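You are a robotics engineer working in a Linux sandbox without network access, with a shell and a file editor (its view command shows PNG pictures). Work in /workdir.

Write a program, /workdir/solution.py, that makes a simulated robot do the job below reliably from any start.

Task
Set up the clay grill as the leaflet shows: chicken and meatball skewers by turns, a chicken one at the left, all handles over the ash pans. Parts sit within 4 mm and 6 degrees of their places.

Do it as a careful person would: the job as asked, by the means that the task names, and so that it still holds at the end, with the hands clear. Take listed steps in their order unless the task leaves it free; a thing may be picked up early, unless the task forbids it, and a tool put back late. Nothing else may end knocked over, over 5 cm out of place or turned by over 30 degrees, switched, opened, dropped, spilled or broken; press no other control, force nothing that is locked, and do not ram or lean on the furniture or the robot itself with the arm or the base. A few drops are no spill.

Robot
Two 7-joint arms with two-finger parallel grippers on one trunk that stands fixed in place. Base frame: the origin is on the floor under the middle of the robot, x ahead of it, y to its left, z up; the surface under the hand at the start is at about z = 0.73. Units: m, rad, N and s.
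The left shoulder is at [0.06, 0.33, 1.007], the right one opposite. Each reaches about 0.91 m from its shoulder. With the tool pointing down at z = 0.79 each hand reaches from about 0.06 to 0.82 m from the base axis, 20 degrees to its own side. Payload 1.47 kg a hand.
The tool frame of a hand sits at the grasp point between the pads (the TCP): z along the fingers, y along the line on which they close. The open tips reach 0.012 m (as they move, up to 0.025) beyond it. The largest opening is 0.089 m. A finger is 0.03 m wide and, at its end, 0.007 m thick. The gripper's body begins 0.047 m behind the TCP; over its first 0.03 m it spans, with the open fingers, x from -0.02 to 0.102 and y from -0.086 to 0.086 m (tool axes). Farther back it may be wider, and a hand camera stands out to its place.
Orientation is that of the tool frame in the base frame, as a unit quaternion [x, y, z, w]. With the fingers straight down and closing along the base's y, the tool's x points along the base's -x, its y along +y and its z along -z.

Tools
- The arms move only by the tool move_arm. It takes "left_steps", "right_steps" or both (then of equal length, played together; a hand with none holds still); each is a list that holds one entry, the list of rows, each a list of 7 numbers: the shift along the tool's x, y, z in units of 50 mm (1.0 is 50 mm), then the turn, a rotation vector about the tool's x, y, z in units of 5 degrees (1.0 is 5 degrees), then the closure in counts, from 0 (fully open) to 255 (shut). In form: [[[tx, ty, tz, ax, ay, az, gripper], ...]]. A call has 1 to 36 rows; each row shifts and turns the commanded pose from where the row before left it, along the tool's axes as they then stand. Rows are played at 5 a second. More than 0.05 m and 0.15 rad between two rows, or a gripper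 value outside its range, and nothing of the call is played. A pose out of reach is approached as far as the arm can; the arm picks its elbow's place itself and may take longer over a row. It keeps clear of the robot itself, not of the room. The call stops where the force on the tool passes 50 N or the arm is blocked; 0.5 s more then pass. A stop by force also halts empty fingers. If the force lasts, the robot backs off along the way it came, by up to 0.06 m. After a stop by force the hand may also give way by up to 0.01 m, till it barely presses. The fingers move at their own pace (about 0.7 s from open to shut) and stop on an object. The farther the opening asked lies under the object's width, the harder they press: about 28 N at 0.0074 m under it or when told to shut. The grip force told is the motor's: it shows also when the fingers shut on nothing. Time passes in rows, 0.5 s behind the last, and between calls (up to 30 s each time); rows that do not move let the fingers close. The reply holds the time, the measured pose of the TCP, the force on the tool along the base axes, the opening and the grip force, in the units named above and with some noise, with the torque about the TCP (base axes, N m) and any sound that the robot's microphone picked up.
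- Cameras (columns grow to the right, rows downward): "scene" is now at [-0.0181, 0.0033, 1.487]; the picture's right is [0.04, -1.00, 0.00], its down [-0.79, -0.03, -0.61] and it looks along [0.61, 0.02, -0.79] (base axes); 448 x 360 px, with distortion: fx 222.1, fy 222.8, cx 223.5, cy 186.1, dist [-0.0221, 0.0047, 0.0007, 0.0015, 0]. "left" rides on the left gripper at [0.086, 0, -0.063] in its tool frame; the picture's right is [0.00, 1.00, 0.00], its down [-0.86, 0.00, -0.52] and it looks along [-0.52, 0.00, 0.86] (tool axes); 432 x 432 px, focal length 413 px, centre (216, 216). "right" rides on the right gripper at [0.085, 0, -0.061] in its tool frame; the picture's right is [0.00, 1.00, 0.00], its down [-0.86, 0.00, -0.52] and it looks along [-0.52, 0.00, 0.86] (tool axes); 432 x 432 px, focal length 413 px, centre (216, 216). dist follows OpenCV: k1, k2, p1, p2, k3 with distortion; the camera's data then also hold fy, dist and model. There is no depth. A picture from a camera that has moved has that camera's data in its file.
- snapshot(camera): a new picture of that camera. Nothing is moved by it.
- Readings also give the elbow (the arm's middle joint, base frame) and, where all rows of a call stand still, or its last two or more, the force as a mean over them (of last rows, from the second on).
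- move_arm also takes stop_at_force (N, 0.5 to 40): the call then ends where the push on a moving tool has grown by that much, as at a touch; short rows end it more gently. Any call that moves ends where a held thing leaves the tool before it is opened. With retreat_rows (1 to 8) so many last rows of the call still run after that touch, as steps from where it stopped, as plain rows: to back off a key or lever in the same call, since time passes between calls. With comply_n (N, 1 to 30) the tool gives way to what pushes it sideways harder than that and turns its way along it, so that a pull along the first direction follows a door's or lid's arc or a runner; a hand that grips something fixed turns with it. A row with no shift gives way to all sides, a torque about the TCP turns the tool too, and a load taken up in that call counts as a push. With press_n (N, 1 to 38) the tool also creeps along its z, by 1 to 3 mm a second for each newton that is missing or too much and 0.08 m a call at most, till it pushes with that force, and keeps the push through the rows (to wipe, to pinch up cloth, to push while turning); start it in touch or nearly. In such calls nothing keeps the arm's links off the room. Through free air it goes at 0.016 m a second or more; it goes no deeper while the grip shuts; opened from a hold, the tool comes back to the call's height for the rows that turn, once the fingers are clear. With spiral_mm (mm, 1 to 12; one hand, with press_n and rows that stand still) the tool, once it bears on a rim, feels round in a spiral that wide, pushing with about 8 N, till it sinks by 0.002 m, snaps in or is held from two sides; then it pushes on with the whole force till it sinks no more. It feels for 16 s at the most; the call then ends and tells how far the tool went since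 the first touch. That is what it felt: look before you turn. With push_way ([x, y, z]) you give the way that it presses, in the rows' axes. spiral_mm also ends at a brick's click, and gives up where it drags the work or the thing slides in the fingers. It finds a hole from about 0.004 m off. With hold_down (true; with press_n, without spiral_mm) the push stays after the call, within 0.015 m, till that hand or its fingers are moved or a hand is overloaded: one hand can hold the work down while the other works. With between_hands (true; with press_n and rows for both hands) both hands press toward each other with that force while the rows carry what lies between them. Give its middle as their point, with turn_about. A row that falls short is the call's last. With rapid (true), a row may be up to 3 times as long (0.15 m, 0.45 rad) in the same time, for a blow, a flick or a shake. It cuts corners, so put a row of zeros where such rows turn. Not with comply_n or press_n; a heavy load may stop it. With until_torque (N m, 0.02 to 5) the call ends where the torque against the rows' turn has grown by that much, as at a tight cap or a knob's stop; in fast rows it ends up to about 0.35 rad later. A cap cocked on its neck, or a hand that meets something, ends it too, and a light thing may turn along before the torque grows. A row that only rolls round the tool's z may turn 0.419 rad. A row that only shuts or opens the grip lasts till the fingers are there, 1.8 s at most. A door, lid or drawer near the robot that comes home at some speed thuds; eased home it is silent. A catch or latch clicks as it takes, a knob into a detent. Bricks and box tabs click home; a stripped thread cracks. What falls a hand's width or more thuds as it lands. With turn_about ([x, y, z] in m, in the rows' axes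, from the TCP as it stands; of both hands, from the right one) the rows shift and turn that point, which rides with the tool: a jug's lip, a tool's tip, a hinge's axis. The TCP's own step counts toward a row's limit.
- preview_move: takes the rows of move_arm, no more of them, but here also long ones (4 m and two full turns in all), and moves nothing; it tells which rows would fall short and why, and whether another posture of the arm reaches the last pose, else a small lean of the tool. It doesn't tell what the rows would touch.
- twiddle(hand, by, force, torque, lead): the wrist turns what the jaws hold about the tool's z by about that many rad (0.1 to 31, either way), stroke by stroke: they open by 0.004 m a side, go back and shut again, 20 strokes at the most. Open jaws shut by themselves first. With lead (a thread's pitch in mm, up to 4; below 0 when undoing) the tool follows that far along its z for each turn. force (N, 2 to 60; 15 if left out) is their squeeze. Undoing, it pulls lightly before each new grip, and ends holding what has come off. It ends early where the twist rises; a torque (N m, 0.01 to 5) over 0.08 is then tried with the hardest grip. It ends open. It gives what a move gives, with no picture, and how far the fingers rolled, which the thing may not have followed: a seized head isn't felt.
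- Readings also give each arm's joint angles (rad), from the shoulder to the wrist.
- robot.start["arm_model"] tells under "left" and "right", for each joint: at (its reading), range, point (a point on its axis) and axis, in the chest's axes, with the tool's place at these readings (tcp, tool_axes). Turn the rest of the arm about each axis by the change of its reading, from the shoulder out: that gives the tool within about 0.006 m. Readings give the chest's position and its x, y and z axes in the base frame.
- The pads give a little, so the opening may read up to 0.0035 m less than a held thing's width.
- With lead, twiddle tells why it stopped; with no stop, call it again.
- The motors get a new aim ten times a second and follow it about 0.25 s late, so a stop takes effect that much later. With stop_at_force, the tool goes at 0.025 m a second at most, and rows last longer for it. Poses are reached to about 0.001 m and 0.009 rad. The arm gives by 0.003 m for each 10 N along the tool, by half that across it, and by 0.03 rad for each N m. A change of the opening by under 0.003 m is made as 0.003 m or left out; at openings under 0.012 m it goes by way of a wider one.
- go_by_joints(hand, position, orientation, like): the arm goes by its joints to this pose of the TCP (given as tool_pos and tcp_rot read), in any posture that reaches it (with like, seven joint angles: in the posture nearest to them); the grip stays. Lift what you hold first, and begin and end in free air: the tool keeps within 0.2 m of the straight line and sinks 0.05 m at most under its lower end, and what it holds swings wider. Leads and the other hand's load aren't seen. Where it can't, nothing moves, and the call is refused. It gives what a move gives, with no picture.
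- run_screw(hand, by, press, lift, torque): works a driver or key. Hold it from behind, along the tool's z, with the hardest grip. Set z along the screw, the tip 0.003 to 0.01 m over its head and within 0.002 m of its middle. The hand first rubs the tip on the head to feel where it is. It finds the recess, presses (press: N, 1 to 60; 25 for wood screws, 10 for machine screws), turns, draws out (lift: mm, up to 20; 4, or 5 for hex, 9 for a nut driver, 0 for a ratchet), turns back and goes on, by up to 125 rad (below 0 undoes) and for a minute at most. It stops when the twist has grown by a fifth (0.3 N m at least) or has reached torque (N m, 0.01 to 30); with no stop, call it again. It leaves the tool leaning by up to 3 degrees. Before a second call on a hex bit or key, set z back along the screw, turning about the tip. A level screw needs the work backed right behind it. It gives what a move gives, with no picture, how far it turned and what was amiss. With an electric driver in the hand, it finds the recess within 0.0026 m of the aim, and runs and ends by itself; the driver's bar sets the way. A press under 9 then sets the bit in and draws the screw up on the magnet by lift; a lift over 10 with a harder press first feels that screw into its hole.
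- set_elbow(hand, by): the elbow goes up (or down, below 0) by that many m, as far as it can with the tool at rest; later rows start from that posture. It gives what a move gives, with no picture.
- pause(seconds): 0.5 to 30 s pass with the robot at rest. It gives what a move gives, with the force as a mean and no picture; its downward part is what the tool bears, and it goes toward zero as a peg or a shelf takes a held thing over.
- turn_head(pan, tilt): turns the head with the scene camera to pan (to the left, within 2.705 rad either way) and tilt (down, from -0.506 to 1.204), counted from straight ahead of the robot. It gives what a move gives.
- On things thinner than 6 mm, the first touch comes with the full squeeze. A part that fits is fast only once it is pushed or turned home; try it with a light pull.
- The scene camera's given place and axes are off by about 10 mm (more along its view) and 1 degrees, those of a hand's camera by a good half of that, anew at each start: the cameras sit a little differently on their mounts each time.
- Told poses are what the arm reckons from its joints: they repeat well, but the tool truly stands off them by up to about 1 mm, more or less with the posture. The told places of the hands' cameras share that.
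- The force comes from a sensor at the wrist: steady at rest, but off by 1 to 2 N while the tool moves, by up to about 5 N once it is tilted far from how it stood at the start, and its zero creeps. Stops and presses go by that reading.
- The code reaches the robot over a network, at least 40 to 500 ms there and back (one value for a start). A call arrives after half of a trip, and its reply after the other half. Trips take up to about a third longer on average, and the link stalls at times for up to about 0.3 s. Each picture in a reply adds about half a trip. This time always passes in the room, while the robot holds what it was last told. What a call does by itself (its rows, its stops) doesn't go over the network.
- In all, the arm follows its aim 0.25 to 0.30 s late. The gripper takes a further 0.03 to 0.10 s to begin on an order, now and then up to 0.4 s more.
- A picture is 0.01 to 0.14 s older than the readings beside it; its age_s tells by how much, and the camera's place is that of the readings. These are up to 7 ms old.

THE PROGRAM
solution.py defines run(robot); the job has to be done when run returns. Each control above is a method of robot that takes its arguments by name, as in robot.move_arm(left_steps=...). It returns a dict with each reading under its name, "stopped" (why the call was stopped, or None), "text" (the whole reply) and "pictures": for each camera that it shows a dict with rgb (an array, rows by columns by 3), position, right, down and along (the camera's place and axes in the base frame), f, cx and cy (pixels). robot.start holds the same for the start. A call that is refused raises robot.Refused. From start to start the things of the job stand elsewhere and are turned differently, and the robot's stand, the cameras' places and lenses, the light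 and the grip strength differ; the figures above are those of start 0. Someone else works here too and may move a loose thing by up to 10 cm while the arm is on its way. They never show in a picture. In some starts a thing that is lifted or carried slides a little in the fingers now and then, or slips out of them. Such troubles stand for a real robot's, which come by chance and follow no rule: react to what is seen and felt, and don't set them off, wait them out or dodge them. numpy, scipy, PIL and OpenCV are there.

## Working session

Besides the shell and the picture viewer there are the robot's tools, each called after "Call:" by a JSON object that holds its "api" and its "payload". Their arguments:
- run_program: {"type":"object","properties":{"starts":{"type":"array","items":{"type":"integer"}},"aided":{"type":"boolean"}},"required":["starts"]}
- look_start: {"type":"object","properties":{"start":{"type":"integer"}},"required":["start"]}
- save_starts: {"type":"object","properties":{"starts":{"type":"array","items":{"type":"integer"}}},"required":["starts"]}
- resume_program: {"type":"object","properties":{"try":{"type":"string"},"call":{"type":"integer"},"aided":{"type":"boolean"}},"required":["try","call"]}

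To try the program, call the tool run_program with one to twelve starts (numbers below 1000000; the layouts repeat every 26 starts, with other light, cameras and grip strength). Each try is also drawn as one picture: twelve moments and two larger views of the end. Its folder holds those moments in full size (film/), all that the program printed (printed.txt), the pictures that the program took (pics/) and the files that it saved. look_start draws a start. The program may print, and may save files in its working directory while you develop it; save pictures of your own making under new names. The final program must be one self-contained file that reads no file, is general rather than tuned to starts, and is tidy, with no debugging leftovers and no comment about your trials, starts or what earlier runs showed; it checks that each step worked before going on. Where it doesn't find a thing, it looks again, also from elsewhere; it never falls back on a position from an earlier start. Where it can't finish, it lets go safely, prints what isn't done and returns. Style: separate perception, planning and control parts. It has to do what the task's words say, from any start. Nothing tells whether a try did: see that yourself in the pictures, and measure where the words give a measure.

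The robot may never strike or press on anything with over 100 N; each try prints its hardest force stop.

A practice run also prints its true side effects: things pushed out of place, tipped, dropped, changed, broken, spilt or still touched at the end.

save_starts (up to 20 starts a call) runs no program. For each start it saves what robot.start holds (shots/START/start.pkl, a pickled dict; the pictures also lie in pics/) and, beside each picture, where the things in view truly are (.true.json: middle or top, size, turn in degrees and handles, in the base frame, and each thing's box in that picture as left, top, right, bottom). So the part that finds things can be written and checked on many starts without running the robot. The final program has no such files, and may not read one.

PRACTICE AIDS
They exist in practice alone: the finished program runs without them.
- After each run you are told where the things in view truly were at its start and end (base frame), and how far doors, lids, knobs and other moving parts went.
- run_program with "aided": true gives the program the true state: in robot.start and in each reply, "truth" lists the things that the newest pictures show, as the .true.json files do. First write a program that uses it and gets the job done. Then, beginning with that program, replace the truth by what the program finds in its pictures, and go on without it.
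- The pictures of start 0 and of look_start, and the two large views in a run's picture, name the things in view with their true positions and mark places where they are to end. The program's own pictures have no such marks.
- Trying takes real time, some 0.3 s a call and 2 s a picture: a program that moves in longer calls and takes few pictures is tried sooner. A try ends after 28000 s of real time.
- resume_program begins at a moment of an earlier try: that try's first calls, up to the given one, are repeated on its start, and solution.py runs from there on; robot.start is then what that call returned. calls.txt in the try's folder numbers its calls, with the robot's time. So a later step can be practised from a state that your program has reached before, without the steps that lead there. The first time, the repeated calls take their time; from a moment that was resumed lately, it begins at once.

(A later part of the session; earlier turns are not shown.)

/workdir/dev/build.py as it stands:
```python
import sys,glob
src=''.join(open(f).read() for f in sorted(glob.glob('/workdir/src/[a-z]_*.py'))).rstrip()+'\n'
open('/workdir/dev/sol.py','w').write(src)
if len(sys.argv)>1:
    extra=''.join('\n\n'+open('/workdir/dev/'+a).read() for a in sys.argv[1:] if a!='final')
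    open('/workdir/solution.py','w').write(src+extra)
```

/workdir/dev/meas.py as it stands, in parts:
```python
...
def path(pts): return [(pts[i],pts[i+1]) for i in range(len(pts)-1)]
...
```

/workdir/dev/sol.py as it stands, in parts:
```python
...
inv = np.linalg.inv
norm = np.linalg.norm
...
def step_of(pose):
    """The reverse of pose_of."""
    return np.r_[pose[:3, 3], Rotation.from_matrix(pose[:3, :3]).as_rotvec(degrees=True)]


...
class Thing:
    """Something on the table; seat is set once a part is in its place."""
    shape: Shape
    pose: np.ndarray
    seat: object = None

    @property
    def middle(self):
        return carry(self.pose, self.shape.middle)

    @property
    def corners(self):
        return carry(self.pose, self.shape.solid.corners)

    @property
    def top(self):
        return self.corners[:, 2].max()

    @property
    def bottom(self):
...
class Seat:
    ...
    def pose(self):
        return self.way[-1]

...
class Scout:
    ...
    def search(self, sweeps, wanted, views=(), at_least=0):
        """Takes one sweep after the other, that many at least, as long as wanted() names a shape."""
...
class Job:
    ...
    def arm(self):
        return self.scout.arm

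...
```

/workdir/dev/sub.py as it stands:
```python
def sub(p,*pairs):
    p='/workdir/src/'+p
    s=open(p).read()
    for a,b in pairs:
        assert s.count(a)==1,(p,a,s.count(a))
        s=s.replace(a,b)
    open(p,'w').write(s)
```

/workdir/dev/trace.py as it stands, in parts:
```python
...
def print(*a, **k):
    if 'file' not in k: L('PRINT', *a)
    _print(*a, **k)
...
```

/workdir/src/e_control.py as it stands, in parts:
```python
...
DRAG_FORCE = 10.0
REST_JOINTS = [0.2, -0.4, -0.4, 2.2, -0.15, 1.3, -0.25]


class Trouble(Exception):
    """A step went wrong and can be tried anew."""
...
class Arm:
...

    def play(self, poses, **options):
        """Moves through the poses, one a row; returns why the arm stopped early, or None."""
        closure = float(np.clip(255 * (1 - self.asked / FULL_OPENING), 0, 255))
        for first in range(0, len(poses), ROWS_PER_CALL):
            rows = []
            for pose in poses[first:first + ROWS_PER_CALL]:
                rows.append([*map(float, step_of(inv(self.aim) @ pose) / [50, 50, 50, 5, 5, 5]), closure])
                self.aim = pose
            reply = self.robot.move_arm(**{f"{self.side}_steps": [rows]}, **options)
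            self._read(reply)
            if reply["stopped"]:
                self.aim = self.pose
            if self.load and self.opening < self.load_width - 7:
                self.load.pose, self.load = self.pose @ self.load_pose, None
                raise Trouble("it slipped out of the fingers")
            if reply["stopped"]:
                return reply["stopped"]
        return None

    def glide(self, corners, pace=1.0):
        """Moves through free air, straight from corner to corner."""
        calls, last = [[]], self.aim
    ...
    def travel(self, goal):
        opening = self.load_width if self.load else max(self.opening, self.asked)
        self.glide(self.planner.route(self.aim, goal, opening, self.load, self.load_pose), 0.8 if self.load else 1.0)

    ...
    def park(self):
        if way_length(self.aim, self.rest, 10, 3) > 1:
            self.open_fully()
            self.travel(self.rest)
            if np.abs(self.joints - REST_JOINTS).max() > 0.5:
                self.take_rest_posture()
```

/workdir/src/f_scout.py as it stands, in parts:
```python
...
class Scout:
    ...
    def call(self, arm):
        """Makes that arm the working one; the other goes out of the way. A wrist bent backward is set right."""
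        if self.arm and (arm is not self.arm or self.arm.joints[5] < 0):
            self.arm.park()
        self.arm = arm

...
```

```bash
cd /workdir; python3 - <<'E'
import glob,re,numpy as np
R=[]
for f in sorted(glob.glob('runs/01[4-9]_*/log.txt')+glob.glob('runs/020_*/log.txt')):
    L=open(f).read().split('\n')
    for k,l in enumerate(L):
        m=re.search(r'view (\d+) (\w) \[(.*?)\].* J (.*)',l)
        if m: R.append((f[5:16],int(m[1]),m[2],np.array(m[3].split(),float),np.array(m[4].split(),float)))
    n=sum('out of reach' in l for l in L)
    if n: print(f,n,[re.sub(r'.*can: ','',l)[:90] for l in L if 'out of reach' in l][:2])
J=np.array([r[4]*np.array([1,1,1,1,1,1,1])*(np.array([-1,1,-1,1,-1,1,-1]) if r[2]=='r' else 1) for r in R])
print(len(J)); print(np.percentile(J,[0,0.5,5,50,95,99.5,100],axis=0).round(2))
for r in R:
    if abs(r[4][4])>1.6 or r[4][5]<0: print(r[0],r[1],r[2],r[3].round(),r[4])
E
```

```text
runs/015_start52/log.txt 22 ['row 3 (row 3: joint 6 at its end (1 is at the shoulder); short by 0.015 m and 0.0 rad)', 'row 2 (row 2: joint 6 at its end (1 is at the shoulder); short by 0.014 m and 0.017 rad)']
runs/016_start56/log.txt 4 ["row 7 (row 7: the arm would meet the robot's body; short by 0.006 m and 0.017 rad)", 'row 8 (row 8: the arm would meet the other arm; short by 0.006 m and 0.017 rad)']
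runs/016_start57/log.txt 6 ['row 17 (row 17: joint 1 at its end (1 is at the shoulder); short by 0.003 m and 0.035 rad)', 'row 3 (row 3: joint 1 at its end (1 is at the shoulder); short by 0.005 m and 0.017 rad)']
runs/020_start90/log.txt 11 ['row 17 (row 17: joint 6, 7 at its end (1 is at the shoulder); short by 0.018 m and 0.0 rad', 'row 2 (row 2: joint 6, 7 at its end (1 is at the shoulder); short by 0.017 m and 0.017 rad']
4236
[[-3.06 -2.03 -3.08  0.4  -2.45 -1.67 -3.06]
 [-2.78 -1.41 -2.54  0.69 -1.91 -1.24 -1.85]
 [-1.42 -0.85 -2.02  0.97 -1.1   0.26 -1.56]
 [-0.03  0.19  0.01  2.04 -0.04  0.78 -0.02]
 [ 2.46  1.05  1.18  2.58  1.01  1.27  1.53]
 [ 2.91  1.24  2.44  3.07  1.48  1.59  2.03]
 [ 3.07  1.56  2.7   3.16  2.64  2.17  3.06]]
014_start30 78 l [572. 270. 815.  -6. -45.   2.] [ 0.52  0.41 -0.48  2.6  -0.28 -0.65  0.5 ]
014_start30 79 l [520.   9. 903.  -4. -45.  -5.] [ 0.53  0.45  0.49  2.    1.67 -0.76 -1.13]
014_start30 80 l [ 499.   76. 1031.   -4.  -48.   -6.] [ 0.35  0.05  0.56  2.03  2.11 -0.7  -1.64]
015_start52 25 l [476. 244. 866.  -4. -90.  88.] [ 1.29  1.28 -0.7   2.76  0.73 -1.6   2.58]
015_start52 26 l [568. 196. 911.   0.   0. -92.] [ 0.71  1.04 -1.13  1.07 -2.25 -1.49  1.31]
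015_start52 27 l [594. 164. 909.  -1.  -0. -92.] [ 0.47  1.23 -1.11  0.48 -2.11 -1.67  1.57]
015_start52 28 l [595. 157. 915.  -1.  -2. -92.] [ 0.47  1.21 -1.02  0.48 -2.2  -1.64  1.6 ]
015_start52 29 l [597. 155. 919.  -2.  -2. -92.] [ 0.44  1.19 -0.87  0.43 -2.33 -1.62  1.65]
015_start52 30 l [ 503.   66. 1042.   -2.  -48.   -2.] [ 1.91  0.99 -1.95  1.95 -2.02 -0.85  2.84]
015_start52 31 l [ 353.  418. 1053.   -0.  -31.    0.] [ 1.94  0.58 -2.77  2.33 -2.45 -1.07  2.04]
015_start52 32 l [ 303.  497. 1053.   -0.  -31.    0.] [ 1.55  0.49 -2.78  2.32 -2.4  -1.2   1.64]
015_start52 33 l [ 302.  338. 1051.   -0.  -31.   -0.] [ 1.73  1.03 -2.73  2.55 -2.29 -1.39  1.9 ]
015_start52 34 l [ 468.  413. 1053.    0.  -31.   -0.] [ 1.31  0.55 -2.1   2.06 -2.18 -1.11  2.03]
015_start52 35 l [ 695.  414. 1052.    0.  -31.    0.] [ 0.03  1.03 -1.27  0.47 -1.86 -1.43  2.72]
015_start52 36 l [ 703.  365. 1051.    0.  -31.    0.] [ 0.14  1.07 -1.46  0.48 -1.72 -1.45  2.79]
015_start52 37 l [ 463.  142. 1052.   -0.  -31.    0.] [ 1.74  0.96 -2.04  1.92 -2.1  -1.22  2.73]
015_start52 54 l [476. 244. 867.  -4. -90.  88.] [ 1.24  1.23 -0.67  2.76  0.71 -1.64  2.51]
015_start52 55 l [566. 196. 910.   0.  -1. -92.] [ 0.72  1.01 -1.12  1.11 -2.27 -1.46  1.31]
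015_start52 56 l [574. 111. 904.  -0.  -0. -92.] [ 0.55  1.24 -1.04  0.43 -2.18 -1.66  1.71]
015_start52 57 l [574.  97. 904.  -1.  -1. -92.] [ 0.62  1.24 -1.16  0.52 -2.07 -1.64  1.68]
015_start52 58 l [574.  88. 904.  -2.  -2. -92.] [ 0.6   1.26 -1.22  0.46 -1.98 -1.66  1.7 ]
015_start52 59 l [ 502.   66. 1043.   -2.  -48.   -2.] [ 1.88  1.08 -2.    1.97 -1.92 -0.93  2.78]
015_start52 60 l [ 418.  113. 1052.   -0.  -31.    0.] [ 1.92  1.01 -2.11  1.98 -2.15 -1.24  2.83]
015_start52 61 l [ 367.  193. 1052.   -0.  -31.   -0.] [ 2.09  1.   -2.37  2.27 -2.25 -1.2   2.62]
015_start52 62 l [ 368.   32. 1052.   -0.  -31.   -0.] [ 2.    1.17 -2.11  1.87 -2.11 -1.37  3.06]
015_start52 63 l [ 467.  414. 1052.   -0.  -31.    0.] [ 1.55  0.36 -2.19  2.02 -2.41 -0.97  2.23]
015_start52 64 l [ 695.  414. 1050.    0.  -31.    0.] [-0.01  1.02 -1.13  0.4  -1.98 -1.42  2.77]
015_start52 65 l [ 700.  377. 1049.   -0.  -31.   -0.] [ 0.14  1.04 -1.37  0.52 -1.8  -1.44  2.75]
015_start52 66 l [ 463.  143. 1052.   -0.  -31.    0.] [ 1.75  0.94 -2.04  1.92 -2.12 -1.21  2.74]
015_start54 25 r [474. 210. 865.   5. -90.  93.] [ 1.19  0.84  0.06  1.69 -1.92  1.38  0.98]
015_start54 37 l [472. 211. 866.   6. -90.  93.] [ 1.44  1.15 -0.61  2.72  0.95 -1.38  2.37]
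016_start56 79 l [ 555.  304. 1017.  -18.  -50.    0.] [ 0.96 -0.5  -1.09  2.62 -0.72 -0.06  0.47]
016_start56 94 r [ 560. -186. 1006.   18.  -50.    0.] [ 0.53 -0.18 -0.39  2.59 -0.57 -0.21  0.73]
016_start56 276 l [549. 275. 815.   6. -33.  10.] [ 0.09  0.21 -0.08  2.37 -1.74  0.09  1.9 ]
016_start56 313 l [ 506.   70. 1016.  -18.  -50.    0.] [-0.26 -0.28  0.61  2.46 -1.29 -0.12  1.75]
016_start56 339 r [ 486.  -61. 1005.   18.  -50.    0.] [ 1.78 -0.68 -1.1   2.49 -1.78  0.69  1.88]
016_start57 29 r [ 479.  -78. 1016.   18.  -50.    0.] [-0.09 -0.38  0.48  2.62 -0.93 -0.12  1.42]
016_start57 261 l [ 751.  130. 1051.    0.  -31.   -0.] [ 2.69 -1.16 -1.43  1.28 -1.63  1.46  0.87]
016_start57 292 r [ 531. -134.  815.   -2.  -45.  -12.] [ 1.26  0.49 -0.56  2.51  0.78 -0.47  0.23]
016_start57 296 r [ 493. -219. 1014.   18.  -50.    0.] [ 0.52 -0.51 -0.21  2.84  0.33 -0.14 -0.07]
016_start57 319 l [ 762.  421. 1051.    0.  -31.    0.] [ 2.17 -1.31 -1.27  1.38 -1.61  1.42  0.46]
016_start57 320 l [ 753.  130. 1052.   -0.  -31.    0.] [ 2.7  -1.19 -1.4   1.27 -1.67  1.49  0.87]
016_start59 42 r [ 589. -238.  998.   18.  -50.   -0.] [-0.02 -0.11  0.3   2.33  1.75  0.07 -1.41]
016_start59 43 r [590. -82. 995. -18. -50.  -0.] [ 0.51  0.56  0.43  1.59  1.82 -1.11 -1.58]
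016_start59 58 l [ 570.  309. 1004.  -18.  -50.    0.] [ 1.14 -0.48 -1.31  2.53 -0.99 -0.08  0.68]
016_start59 197 l [ 533.  148. 1004.  -18.  -50.   -0.] [ 0.13 -0.23  0.14  2.66 -0.35 -0.24  0.67]
017_start60 41 r [ 545. -238. 1004.   18.  -50.   -0.] [ 0.74 -0.31 -0.74  2.66 -0.7  -0.19  0.67]
017_start60 44 r [ 478.  -25. 1004.   18.  -50.   -0.] [-1.44  0.41  2.15  2.43 -1.69  0.53  2.  ]
017_start60 179 r [ 542. -293. 1004.   18.  -50.    0.] [ 0.79 -0.41 -0.57  2.59  1.22 -0.06 -1.09]
017_start60 182 r [ 478.  -25. 1004.   18.  -50.    0.] [-0.46 -0.41  1.31  2.52  1.   -0.12 -0.05]
017_start60 195 r [ 518. -281. 1004.   18.  -50.   -0.] [ 0.71 -0.47 -0.45  2.68  1.16 -0.09 -0.99]
017_start60 208 r [ 603. -281. 1003.   18.  -50.    0.] [-1.8   0.35  1.8   2.51 -0.37 -0.15  0.24]
017_start60 221 r [ 524. -320. 1004.   18.  -50.   -0.] [ 0.72 -0.53 -0.63  2.72  0.73 -0.05 -0.74]
017_start60 254 r [ 478.  -25. 1004.   18.  -50.    0.] [-0.42 -0.41  1.21  2.57  0.63 -0.12  0.27]
017_start60 270 r [ 477.  -25. 1004.   18.  -50.   -0.] [-0.46 -0.43  1.29  2.54  0.86 -0.11  0.09]
017_start60 283 r [ 518. -273. 1004.   18.  -50.   -0.] [ 0.73 -0.47 -0.46  2.72  0.94 -0.13 -0.77]
017_start60 299 r [ 478.  -26. 1004.   18.  -50.    0.] [-0.5  -0.44  1.35  2.48  1.15 -0.09 -0.17]
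017_start60 312 r [ 519. -275. 1004.   18.  -50.   -0.] [ 0.76 -0.47 -0.47  2.67  1.19 -0.12 -1.  ]
017_start60 315 r [ 477.  -25. 1004.   18.  -50.    0.] [-0.49 -0.44  1.33  2.5   1.07 -0.1  -0.1 ]
017_start60 329 r [ 525. -271. 1003.   18.  -50.   -0.] [ 0.75 -0.43 -0.45  2.63  1.26 -0.1  -1.06]
017_start60 359 l [516. 356. 815.  14. -43.  18.] [ 1.21  0.62 -1.21  2.78 -0.27 -0.63  0.89]
017_start60 362 l [512. 360. 816.   4. -46.  25.] [ 1.59  0.9  -1.41  2.62  2.46  0.61 -1.34]
017_start60 381 r [ 472. -123. 1004.   18.  -50.    0.] [-0.16 -0.43  0.38  2.68 -1.22 -0.23  1.59]
017_start61 30 r [358. -89. 807.  22. -46.  34.] [ 0.79 -0.07 -0.04  2.8  -2.64  0.5   2.73]
017_start61 31 r [369. -60. 798.   6. -40.   8.] [ 0.79  0.05 -0.    2.63 -1.89  0.41  2.43]
017_start61 55 l [ 478.  187. 1019.  -18.  -50.   -0.] [ 0.4  -0.5  -0.3   2.76 -1.05 -0.09  1.15]
017_start61 92 l [ 477.  187. 1020.  -18.  -50.   -0.] [ 1.36 -1.07 -1.01  2.7  -1.7   0.69  1.45]
017_start61 101 l [ 477.  187. 1021.  -18.  -50.    0.] [ 1.18 -0.84 -0.91  2.69 -1.61  0.45  1.49]
017_start61 104 l [ 486.  120. 1020.  -18.  -50.    0.] [ 1.55 -0.84 -1.01  2.58 -1.72  0.68  1.69]
017_start61 171 l [501. 209. 808.  -3. -35.   7.] [ 1.17  0.27 -0.88  2.73 -0.15 -0.36  0.64]
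017_start61 188 r [ 477. -199. 1018.   18.  -50.    0.] [ 0.43 -0.54 -0.32  2.82 -0.73 -0.09  0.83]
017_start61 198 r [ 487.  -35. 1017.   18.  -50.   -0.] [-0.22 -0.31  0.69  2.48 -1.13 -0.04  1.69]
017_start62 36 l [ 570.  316. 1007.  -18.  -50.    0.] [ 1.15 -0.53 -1.33  2.51 -1.1  -0.04  0.76]
017_start62 50 l [ 571.  316. 1006.  -18.  -50.    0.] [ 1.08 -0.47 -1.23  2.58 -0.67 -0.09  0.4 ]
017_start62 73 r [ 507. -100. 1007.   18.  -50.   -0.] [ 0.99 -0.29 -0.61  2.46 -1.69  0.14  1.93]
017_start62 100 r [ 414. -155. 1006.   18.  -50.   -0.] [ 0.31 -0.74  0.04  2.98 -0.6  -0.04  0.97]
017_start62 133 l [ 497.  136. 1008.  -18.  -50.   -0.] [ 1.63 -0.98 -1.11  2.59 -1.82  0.77  1.64]
017_start62 157 r [ 484. -217. 1006.   18.  -50.    0.] [ 0.42 -0.5  -0.37  2.84 -0.69 -0.15  0.73]
017_start62 174 l [ 506.  134. 1007.  -18.  -50.    0.] [ 0.44 -0.26 -0.21  2.46 -1.81 -0.06  2.05]
017_start63 37 r [ 579. -142. 1010.   18.  -50.    0.] [-0.05 -0.09  0.29  2.49 -0.52 -0.22  0.81]
017_start63 40 r [ 529.  -30. 1011.   18.  -50.    0.] [-0.69 -0.3   1.26  2.48 -0.06 -0.14  0.75]
017_start63 164 r [ 597. -209. 1011.   18.  -50.   -0.] [ 0.2  -0.08  0.17  2.29  1.64 -0.01 -1.27]
017_start63 198 r [ 592. -196. 1011.   18.  -50.    0.] [ 0.4  -0.08  0.    2.29  1.64 -0.04 -1.26]
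017_start63 289 l [ 515.   59. 1021.  -18.  -50.    0.] [ 2.79  0.32 -2.23  2.56  0.04 -0.13  0.62]
018_start78 55 r [ 633. -144. 1017.   18.  -50.   -0.] [-0.39  0.08  0.57  2.25 -0.84 -0.15  1.05]
018_start87 60 r [434. 191. 866.  14. -89.  99.] [ 1.32  0.72 -0.05  1.91 -1.94  1.33  1.11]
018_start88 60 r [ 489.  -29. 1006.   18.  -50.   -0.] [ 1.71 -0.41 -1.03  2.41 -1.68  0.5   1.97]
020_start90 24 r [ 4.860e+02  4.900e+01  1.039e+03 -1.000e+00 -4.800e+01 -2.000e+00] [ 0.72  0.49  0.51  1.49  1.99 -1.14 -1.48]
020_start90 27 r [ 418. -360.  808.   -0.  -10.   -2.] [ 0.95  0.52 -1.32  2.35 -2.2  -0.7   2.12]
020_start90 28 r [547. -55. 899.  -0. -10.  -2.] [ 1.08  1.41 -1.78  1.16 -1.62 -1.65  3.06]
020_start90 29 r [547. -50. 916.   1. -11.  -1.] [ 1.07  1.38 -1.79  1.15 -1.63 -1.66  3.06]
020_start90 30 r [ 4.770e+02 -4.700e+01  1.025e+03  1.000e+00 -1.200e+01 -0.000e+00] [ 1.3   1.09 -1.77  1.29 -1.96 -1.67  3.06]
020_start90 31 r [ 4.780e+02  1.000e+01  1.018e+03 -1.000e+00 -4.500e+01 -2.000e+00] [ 1.66  1.56 -2.2   1.74 -1.64 -1.41  3.06]
```

```bash
cd /workdir; python3 - <<'E'
import glob,re,numpy as np
from collections import Counter
for f in sorted(glob.glob('runs/018_*/log.txt')):
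    L=open(f).read().split('\n'); cur='survey'; out=[]
    for k,l in enumerate(L):
        if 'INSTALL' in l: cur=l.split('INSTALL ')[1].split(' wall')[0]; cur=cur[:5]+cur[-2:]
        if 'go_by_joints' in l: out.append('R')
        m=re.search(r'view (\d+) (\w) \[(.*?)\].* J (.*)',l)
        if m:
            J=np.array(m[4].split(),float)
            if J[5]<0 or (abs(J[::2])>(2.6,2.6,1.6,2.4)).any(): out.append(f"{cur}:{m[1]}{m[2]}{J[:3].round(1).tolist()}")
    print(f[5:16],' '.join(out)[:700])
E
```

```text
018_start78 R R R R R charc 3:35l[-2.7, -1.1, 2.5] charc 3:36l[-3.0, -1.2, 2.1] R R charc 6:55r[-0.4, 0.1, 0.6] R R R R R
018_start79 R R R R R R chick 3:70l[2.7, 0.6, -2.1] chick 5:72l[2.9, -0.6, -2.0] R R
018_start80 R R R R R frontil:56l[3.0, 0.9, -2.4] R R
018_start81 R R R R R
018_start82 R R R R R charc 1:31l[2.7, -0.8, -2.0] frontil:55r[2.9, 0.8, -2.2] R chick 5:67l[2.8, 0.6, -2.2] R R
018_start83 R R R R R R R R R
018_start84 R R R R frontil:57l[2.9, -0.8, -2.2] chick 1:60l[2.6, -0.2, -2.2] chick 3:63l[2.8, -0.4, -2.2] chick 3:64l[2.6, 0.4, -2.1] chick 5:66l[3.0, -0.7, -2.1] chick 5:67l[2.6, 0.4, -2.1] R R
018_start85 R R R R R R R R R R
018_start86 R R R R R chick 5:74l[2.9, -0.6, -2.0] chick 5:75l[2.8, 0.6, -2.1] R R
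018_start87 R R R R R R rear il:60r[1.3, 0.7, -0.0] R R R rear il:74l[2.9, -0.6, -2.3] rear il:75l[2.8, 0.6, -2.3] R R chick 3:94l[2.7, -0.4, -2.0] chick 3:95l[2.6, 0.5, -2.0] chick 5:97l[3.0, -0.7, -2.0] chick 5:98l[2.7, 0.4, -2.0] R R
018_start88 R R R R R rear il:59r[3.0, -0.5, -2.0] rear il:60r[1.7, -0.4, -1.0] R R R
018_start89 R R R rightte:37r[2.8, -0.7, -2.1] R R R R R chick 3:84l[2.8, -0.5, -2.1] chick 3:85l[2.6, 0.3, -2.0] chick 5:87l[3.0, -0.7, -2.0] R R
```

```bash
cd /workdir/dev; cat > /tmp/e2.py <<'E'
import sys; sys.path.insert(0,'/workdir/dev')
from sub import sub
sub('e_control.py',
("""            if reply["stopped"]:
                self.aim = self.pose
            if self.load""",
"""            lag = step_of(inv(self.aim) @ self.pose)
            fell_short = norm(lag[:3]) > 15 or norm(lag[3:]) > 7
            if reply["stopped"] or fell_short:
                self.aim = self.pose
            if self.load"""),
("""                return reply["stopped"]
        return None
""",
"""                return reply["stopped"]
            if fell_short:
                raise Trouble("the arm cannot follow its way")
        return None
"""),
("""    def play(self, poses""",
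"""    @property
    def cramped(self):
        \"\"\"Whether the wrist is bent backward or a rolling joint has drifted toward its end.\"\"\"
        return self.joints[5] < 0 or (np.abs(self.joints[::2]) > ROLL_LIMITS).any()

    def play(self, poses"""),
("""REST_JOINTS = [0.2, -0.4, -0.4, 2.2, -0.15, 1.3, -0.25]
""","""REST_JOINTS = [0.2, -0.4, -0.4, 2.2, -0.15, 1.3, -0.25]
ROLL_LIMITS = [2.5, 2.6, 1.6, 2.4]
FREE_AIR_Z = 950.0
"""),
("""            self.travel(self.rest)
            if np.abs""",
"""            try:
                self.travel(self.rest)
            except Trouble:
                if self.pose[2, 3] < FREE_AIR_Z:
                    raise
            if np.abs"""))
sub('f_scout.py',
("""the other goes out of the way. A wrist bent backward is set right.\"\"\"
        if self.arm and (arm is not self.arm or self.arm.joints[5] < 0):""",
"""the other goes out of the way. A cramped posture is set right.\"\"\"
        if self.arm and (arm is not self.arm or self.arm.cramped):"""))
E
python3 /tmp/e2.py; python3 build.py; python3 - <<'E'
import glob,re,numpy as np
# joints at the first pick view of each install: how often would 'cramped' fire after inspect?
n=c=0
for f in sorted(glob.glob('/workdir/runs/018_*/log.txt')):
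    last=None
    for l in open(f):
        m=re.search(r'view (\d+) (\w) \[(.*?)\].* J (.*)',l)
        if m: last=np.array(m[4].split(),float)
        if 'INSTALL' in l: n+=1; c+=bool(last[5]<0 or (abs(last[::2])>(2.5,2.6,1.6,2.4)).any())
print(n,c)
E
grep -h "view" ../runs/018_start84/log.txt | sed -n '52,68p' | cut -c1-170
```

```text
202 13
[277  498.1]   view 52 l [695.4 50.9 899.4 0.2 -0.3 -89.9] aimerr [-0.0 -0.0 0.0] J 0.50 0.94 -0.20 0.84 0.16 1.37 -1.22
[284  510.1]   view 53 l [523.4 52.9 1034.6 0.3 -48.2 0.2] aimerr [-0.0 0.0 -0.0] J 1.25 -0.18 -0.58 2.26 -1.16 0.63 1.50
[287  512.3]   view 54 l [524.7 52.0 1034.8 -0.1 -47.8 -0.3] aimerr [0.0 -0.1 0.0] J 1.26 -0.18 -0.58 2.26 -1.14 0.62 1.48
[290  515.5]   view 55 l [356.8 91.6 1046.1 -0.0 -31.0 -0.2] aimerr [-0.0 0.0 -0.0] J 1.40 -0.68 -0.40 2.48 -0.80 1.13 1.34
[293  521.2]   view 56 l [397.2 87.4 812.2 -0.1 -0.3 -68.2] aimerr [0.0 -0.1 -0.0] J 2.50 -0.30 -1.89 2.42 -0.46 0.67 -0.23
[300  532.2]   view 57 l [605.4 50.9 900.0 0.2 -0.0 -90.0] aimerr [0.0 0.0 0.0] J 2.94 -0.78 -2.16 1.46 -0.67 1.26 -0.72
[307  544.8]   view 58 l [523.8 52.4 1034.7 0.3 -48.0 -0.1] aimerr [-0.1 -0.0 -0.0] J 2.60 0.38 -2.05 2.34 -0.43 0.31 1.02
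[310  549.6]   view 59 l [535.1 367.2 811.2 0.4 -10.2 3.9] aimerr [0.0 -0.1 -0.1] J 2.45 -0.23 -2.55 2.37 -0.27 0.42 0.18
[317  560.3]   view 60 l [551.8 161.2 902.9 0.0 -9.6 -0.1] aimerr [-0.0 0.1 0.0] J 2.61 -0.22 -2.23 2.11 -0.33 0.77 0.58
[324  568.9]   view 61 l [524.7 52.2 1034.1 0.0 -47.9 -0.3] aimerr [0.0 -0.1 -0.0] J 2.57 0.41 -2.02 2.34 -0.36 0.29 0.96
[327  573.3]   view 62 l [537.6 313.9 813.0 0.7 -10.0 4.1] aimerr [-0.0 -0.1 0.0] J 2.53 -0.24 -2.51 2.35 -0.35 0.44 0.37
[334  585.3]   view 63 l [552.7 72.6 902.9 0.3 -10.1 -0.1] aimerr [0.1 0.0 0.1] J 2.77 -0.42 -2.17 1.94 -0.57 0.88 0.89
[341  593.7]   view 64 l [524.9 51.6 1034.9 0.4 -48.1 -0.3] aimerr [0.0 -0.0 -0.0] J 2.64 0.35 -2.08 2.33 -0.53 0.33 1.08
[344  598.7]   view 65 l [541.9 259.8 812.0 0.4 -9.9 3.7] aimerr [-0.0 -0.1 -0.1] J 2.60 -0.28 -2.47 2.31 -0.44 0.47 0.54
[351  610.8]   view 66 l [552.6 -15.0 902.5 0.3 -9.8 0.1] aimerr [0.1 0.0 0.0] J 2.95 -0.68 -2.07 1.69 -0.81 1.09 1.13
[358  619.2]   view 67 l [525.7 53.1 1034.9 -0.1 -48.2 -0.3] aimerr [0.1 0.0 0.0] J 2.61 0.37 -2.06 2.34 -0.46 0.30 1.03
[363  631.0]   view 68 r [533.4 -266.3 813.5 -0.9 -9.9 -5.6] aimerr [-0.0 -0.1 0.0] J 0.64 0.21 -0.49 2.36 0.13 0.43 0.16
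```

```bash
cd /workdir/dev; python3 build.py trace.py; rm -rf ../tmp/src_021; cp -r ../src ../tmp/src_021
```

```text
(no output)
```

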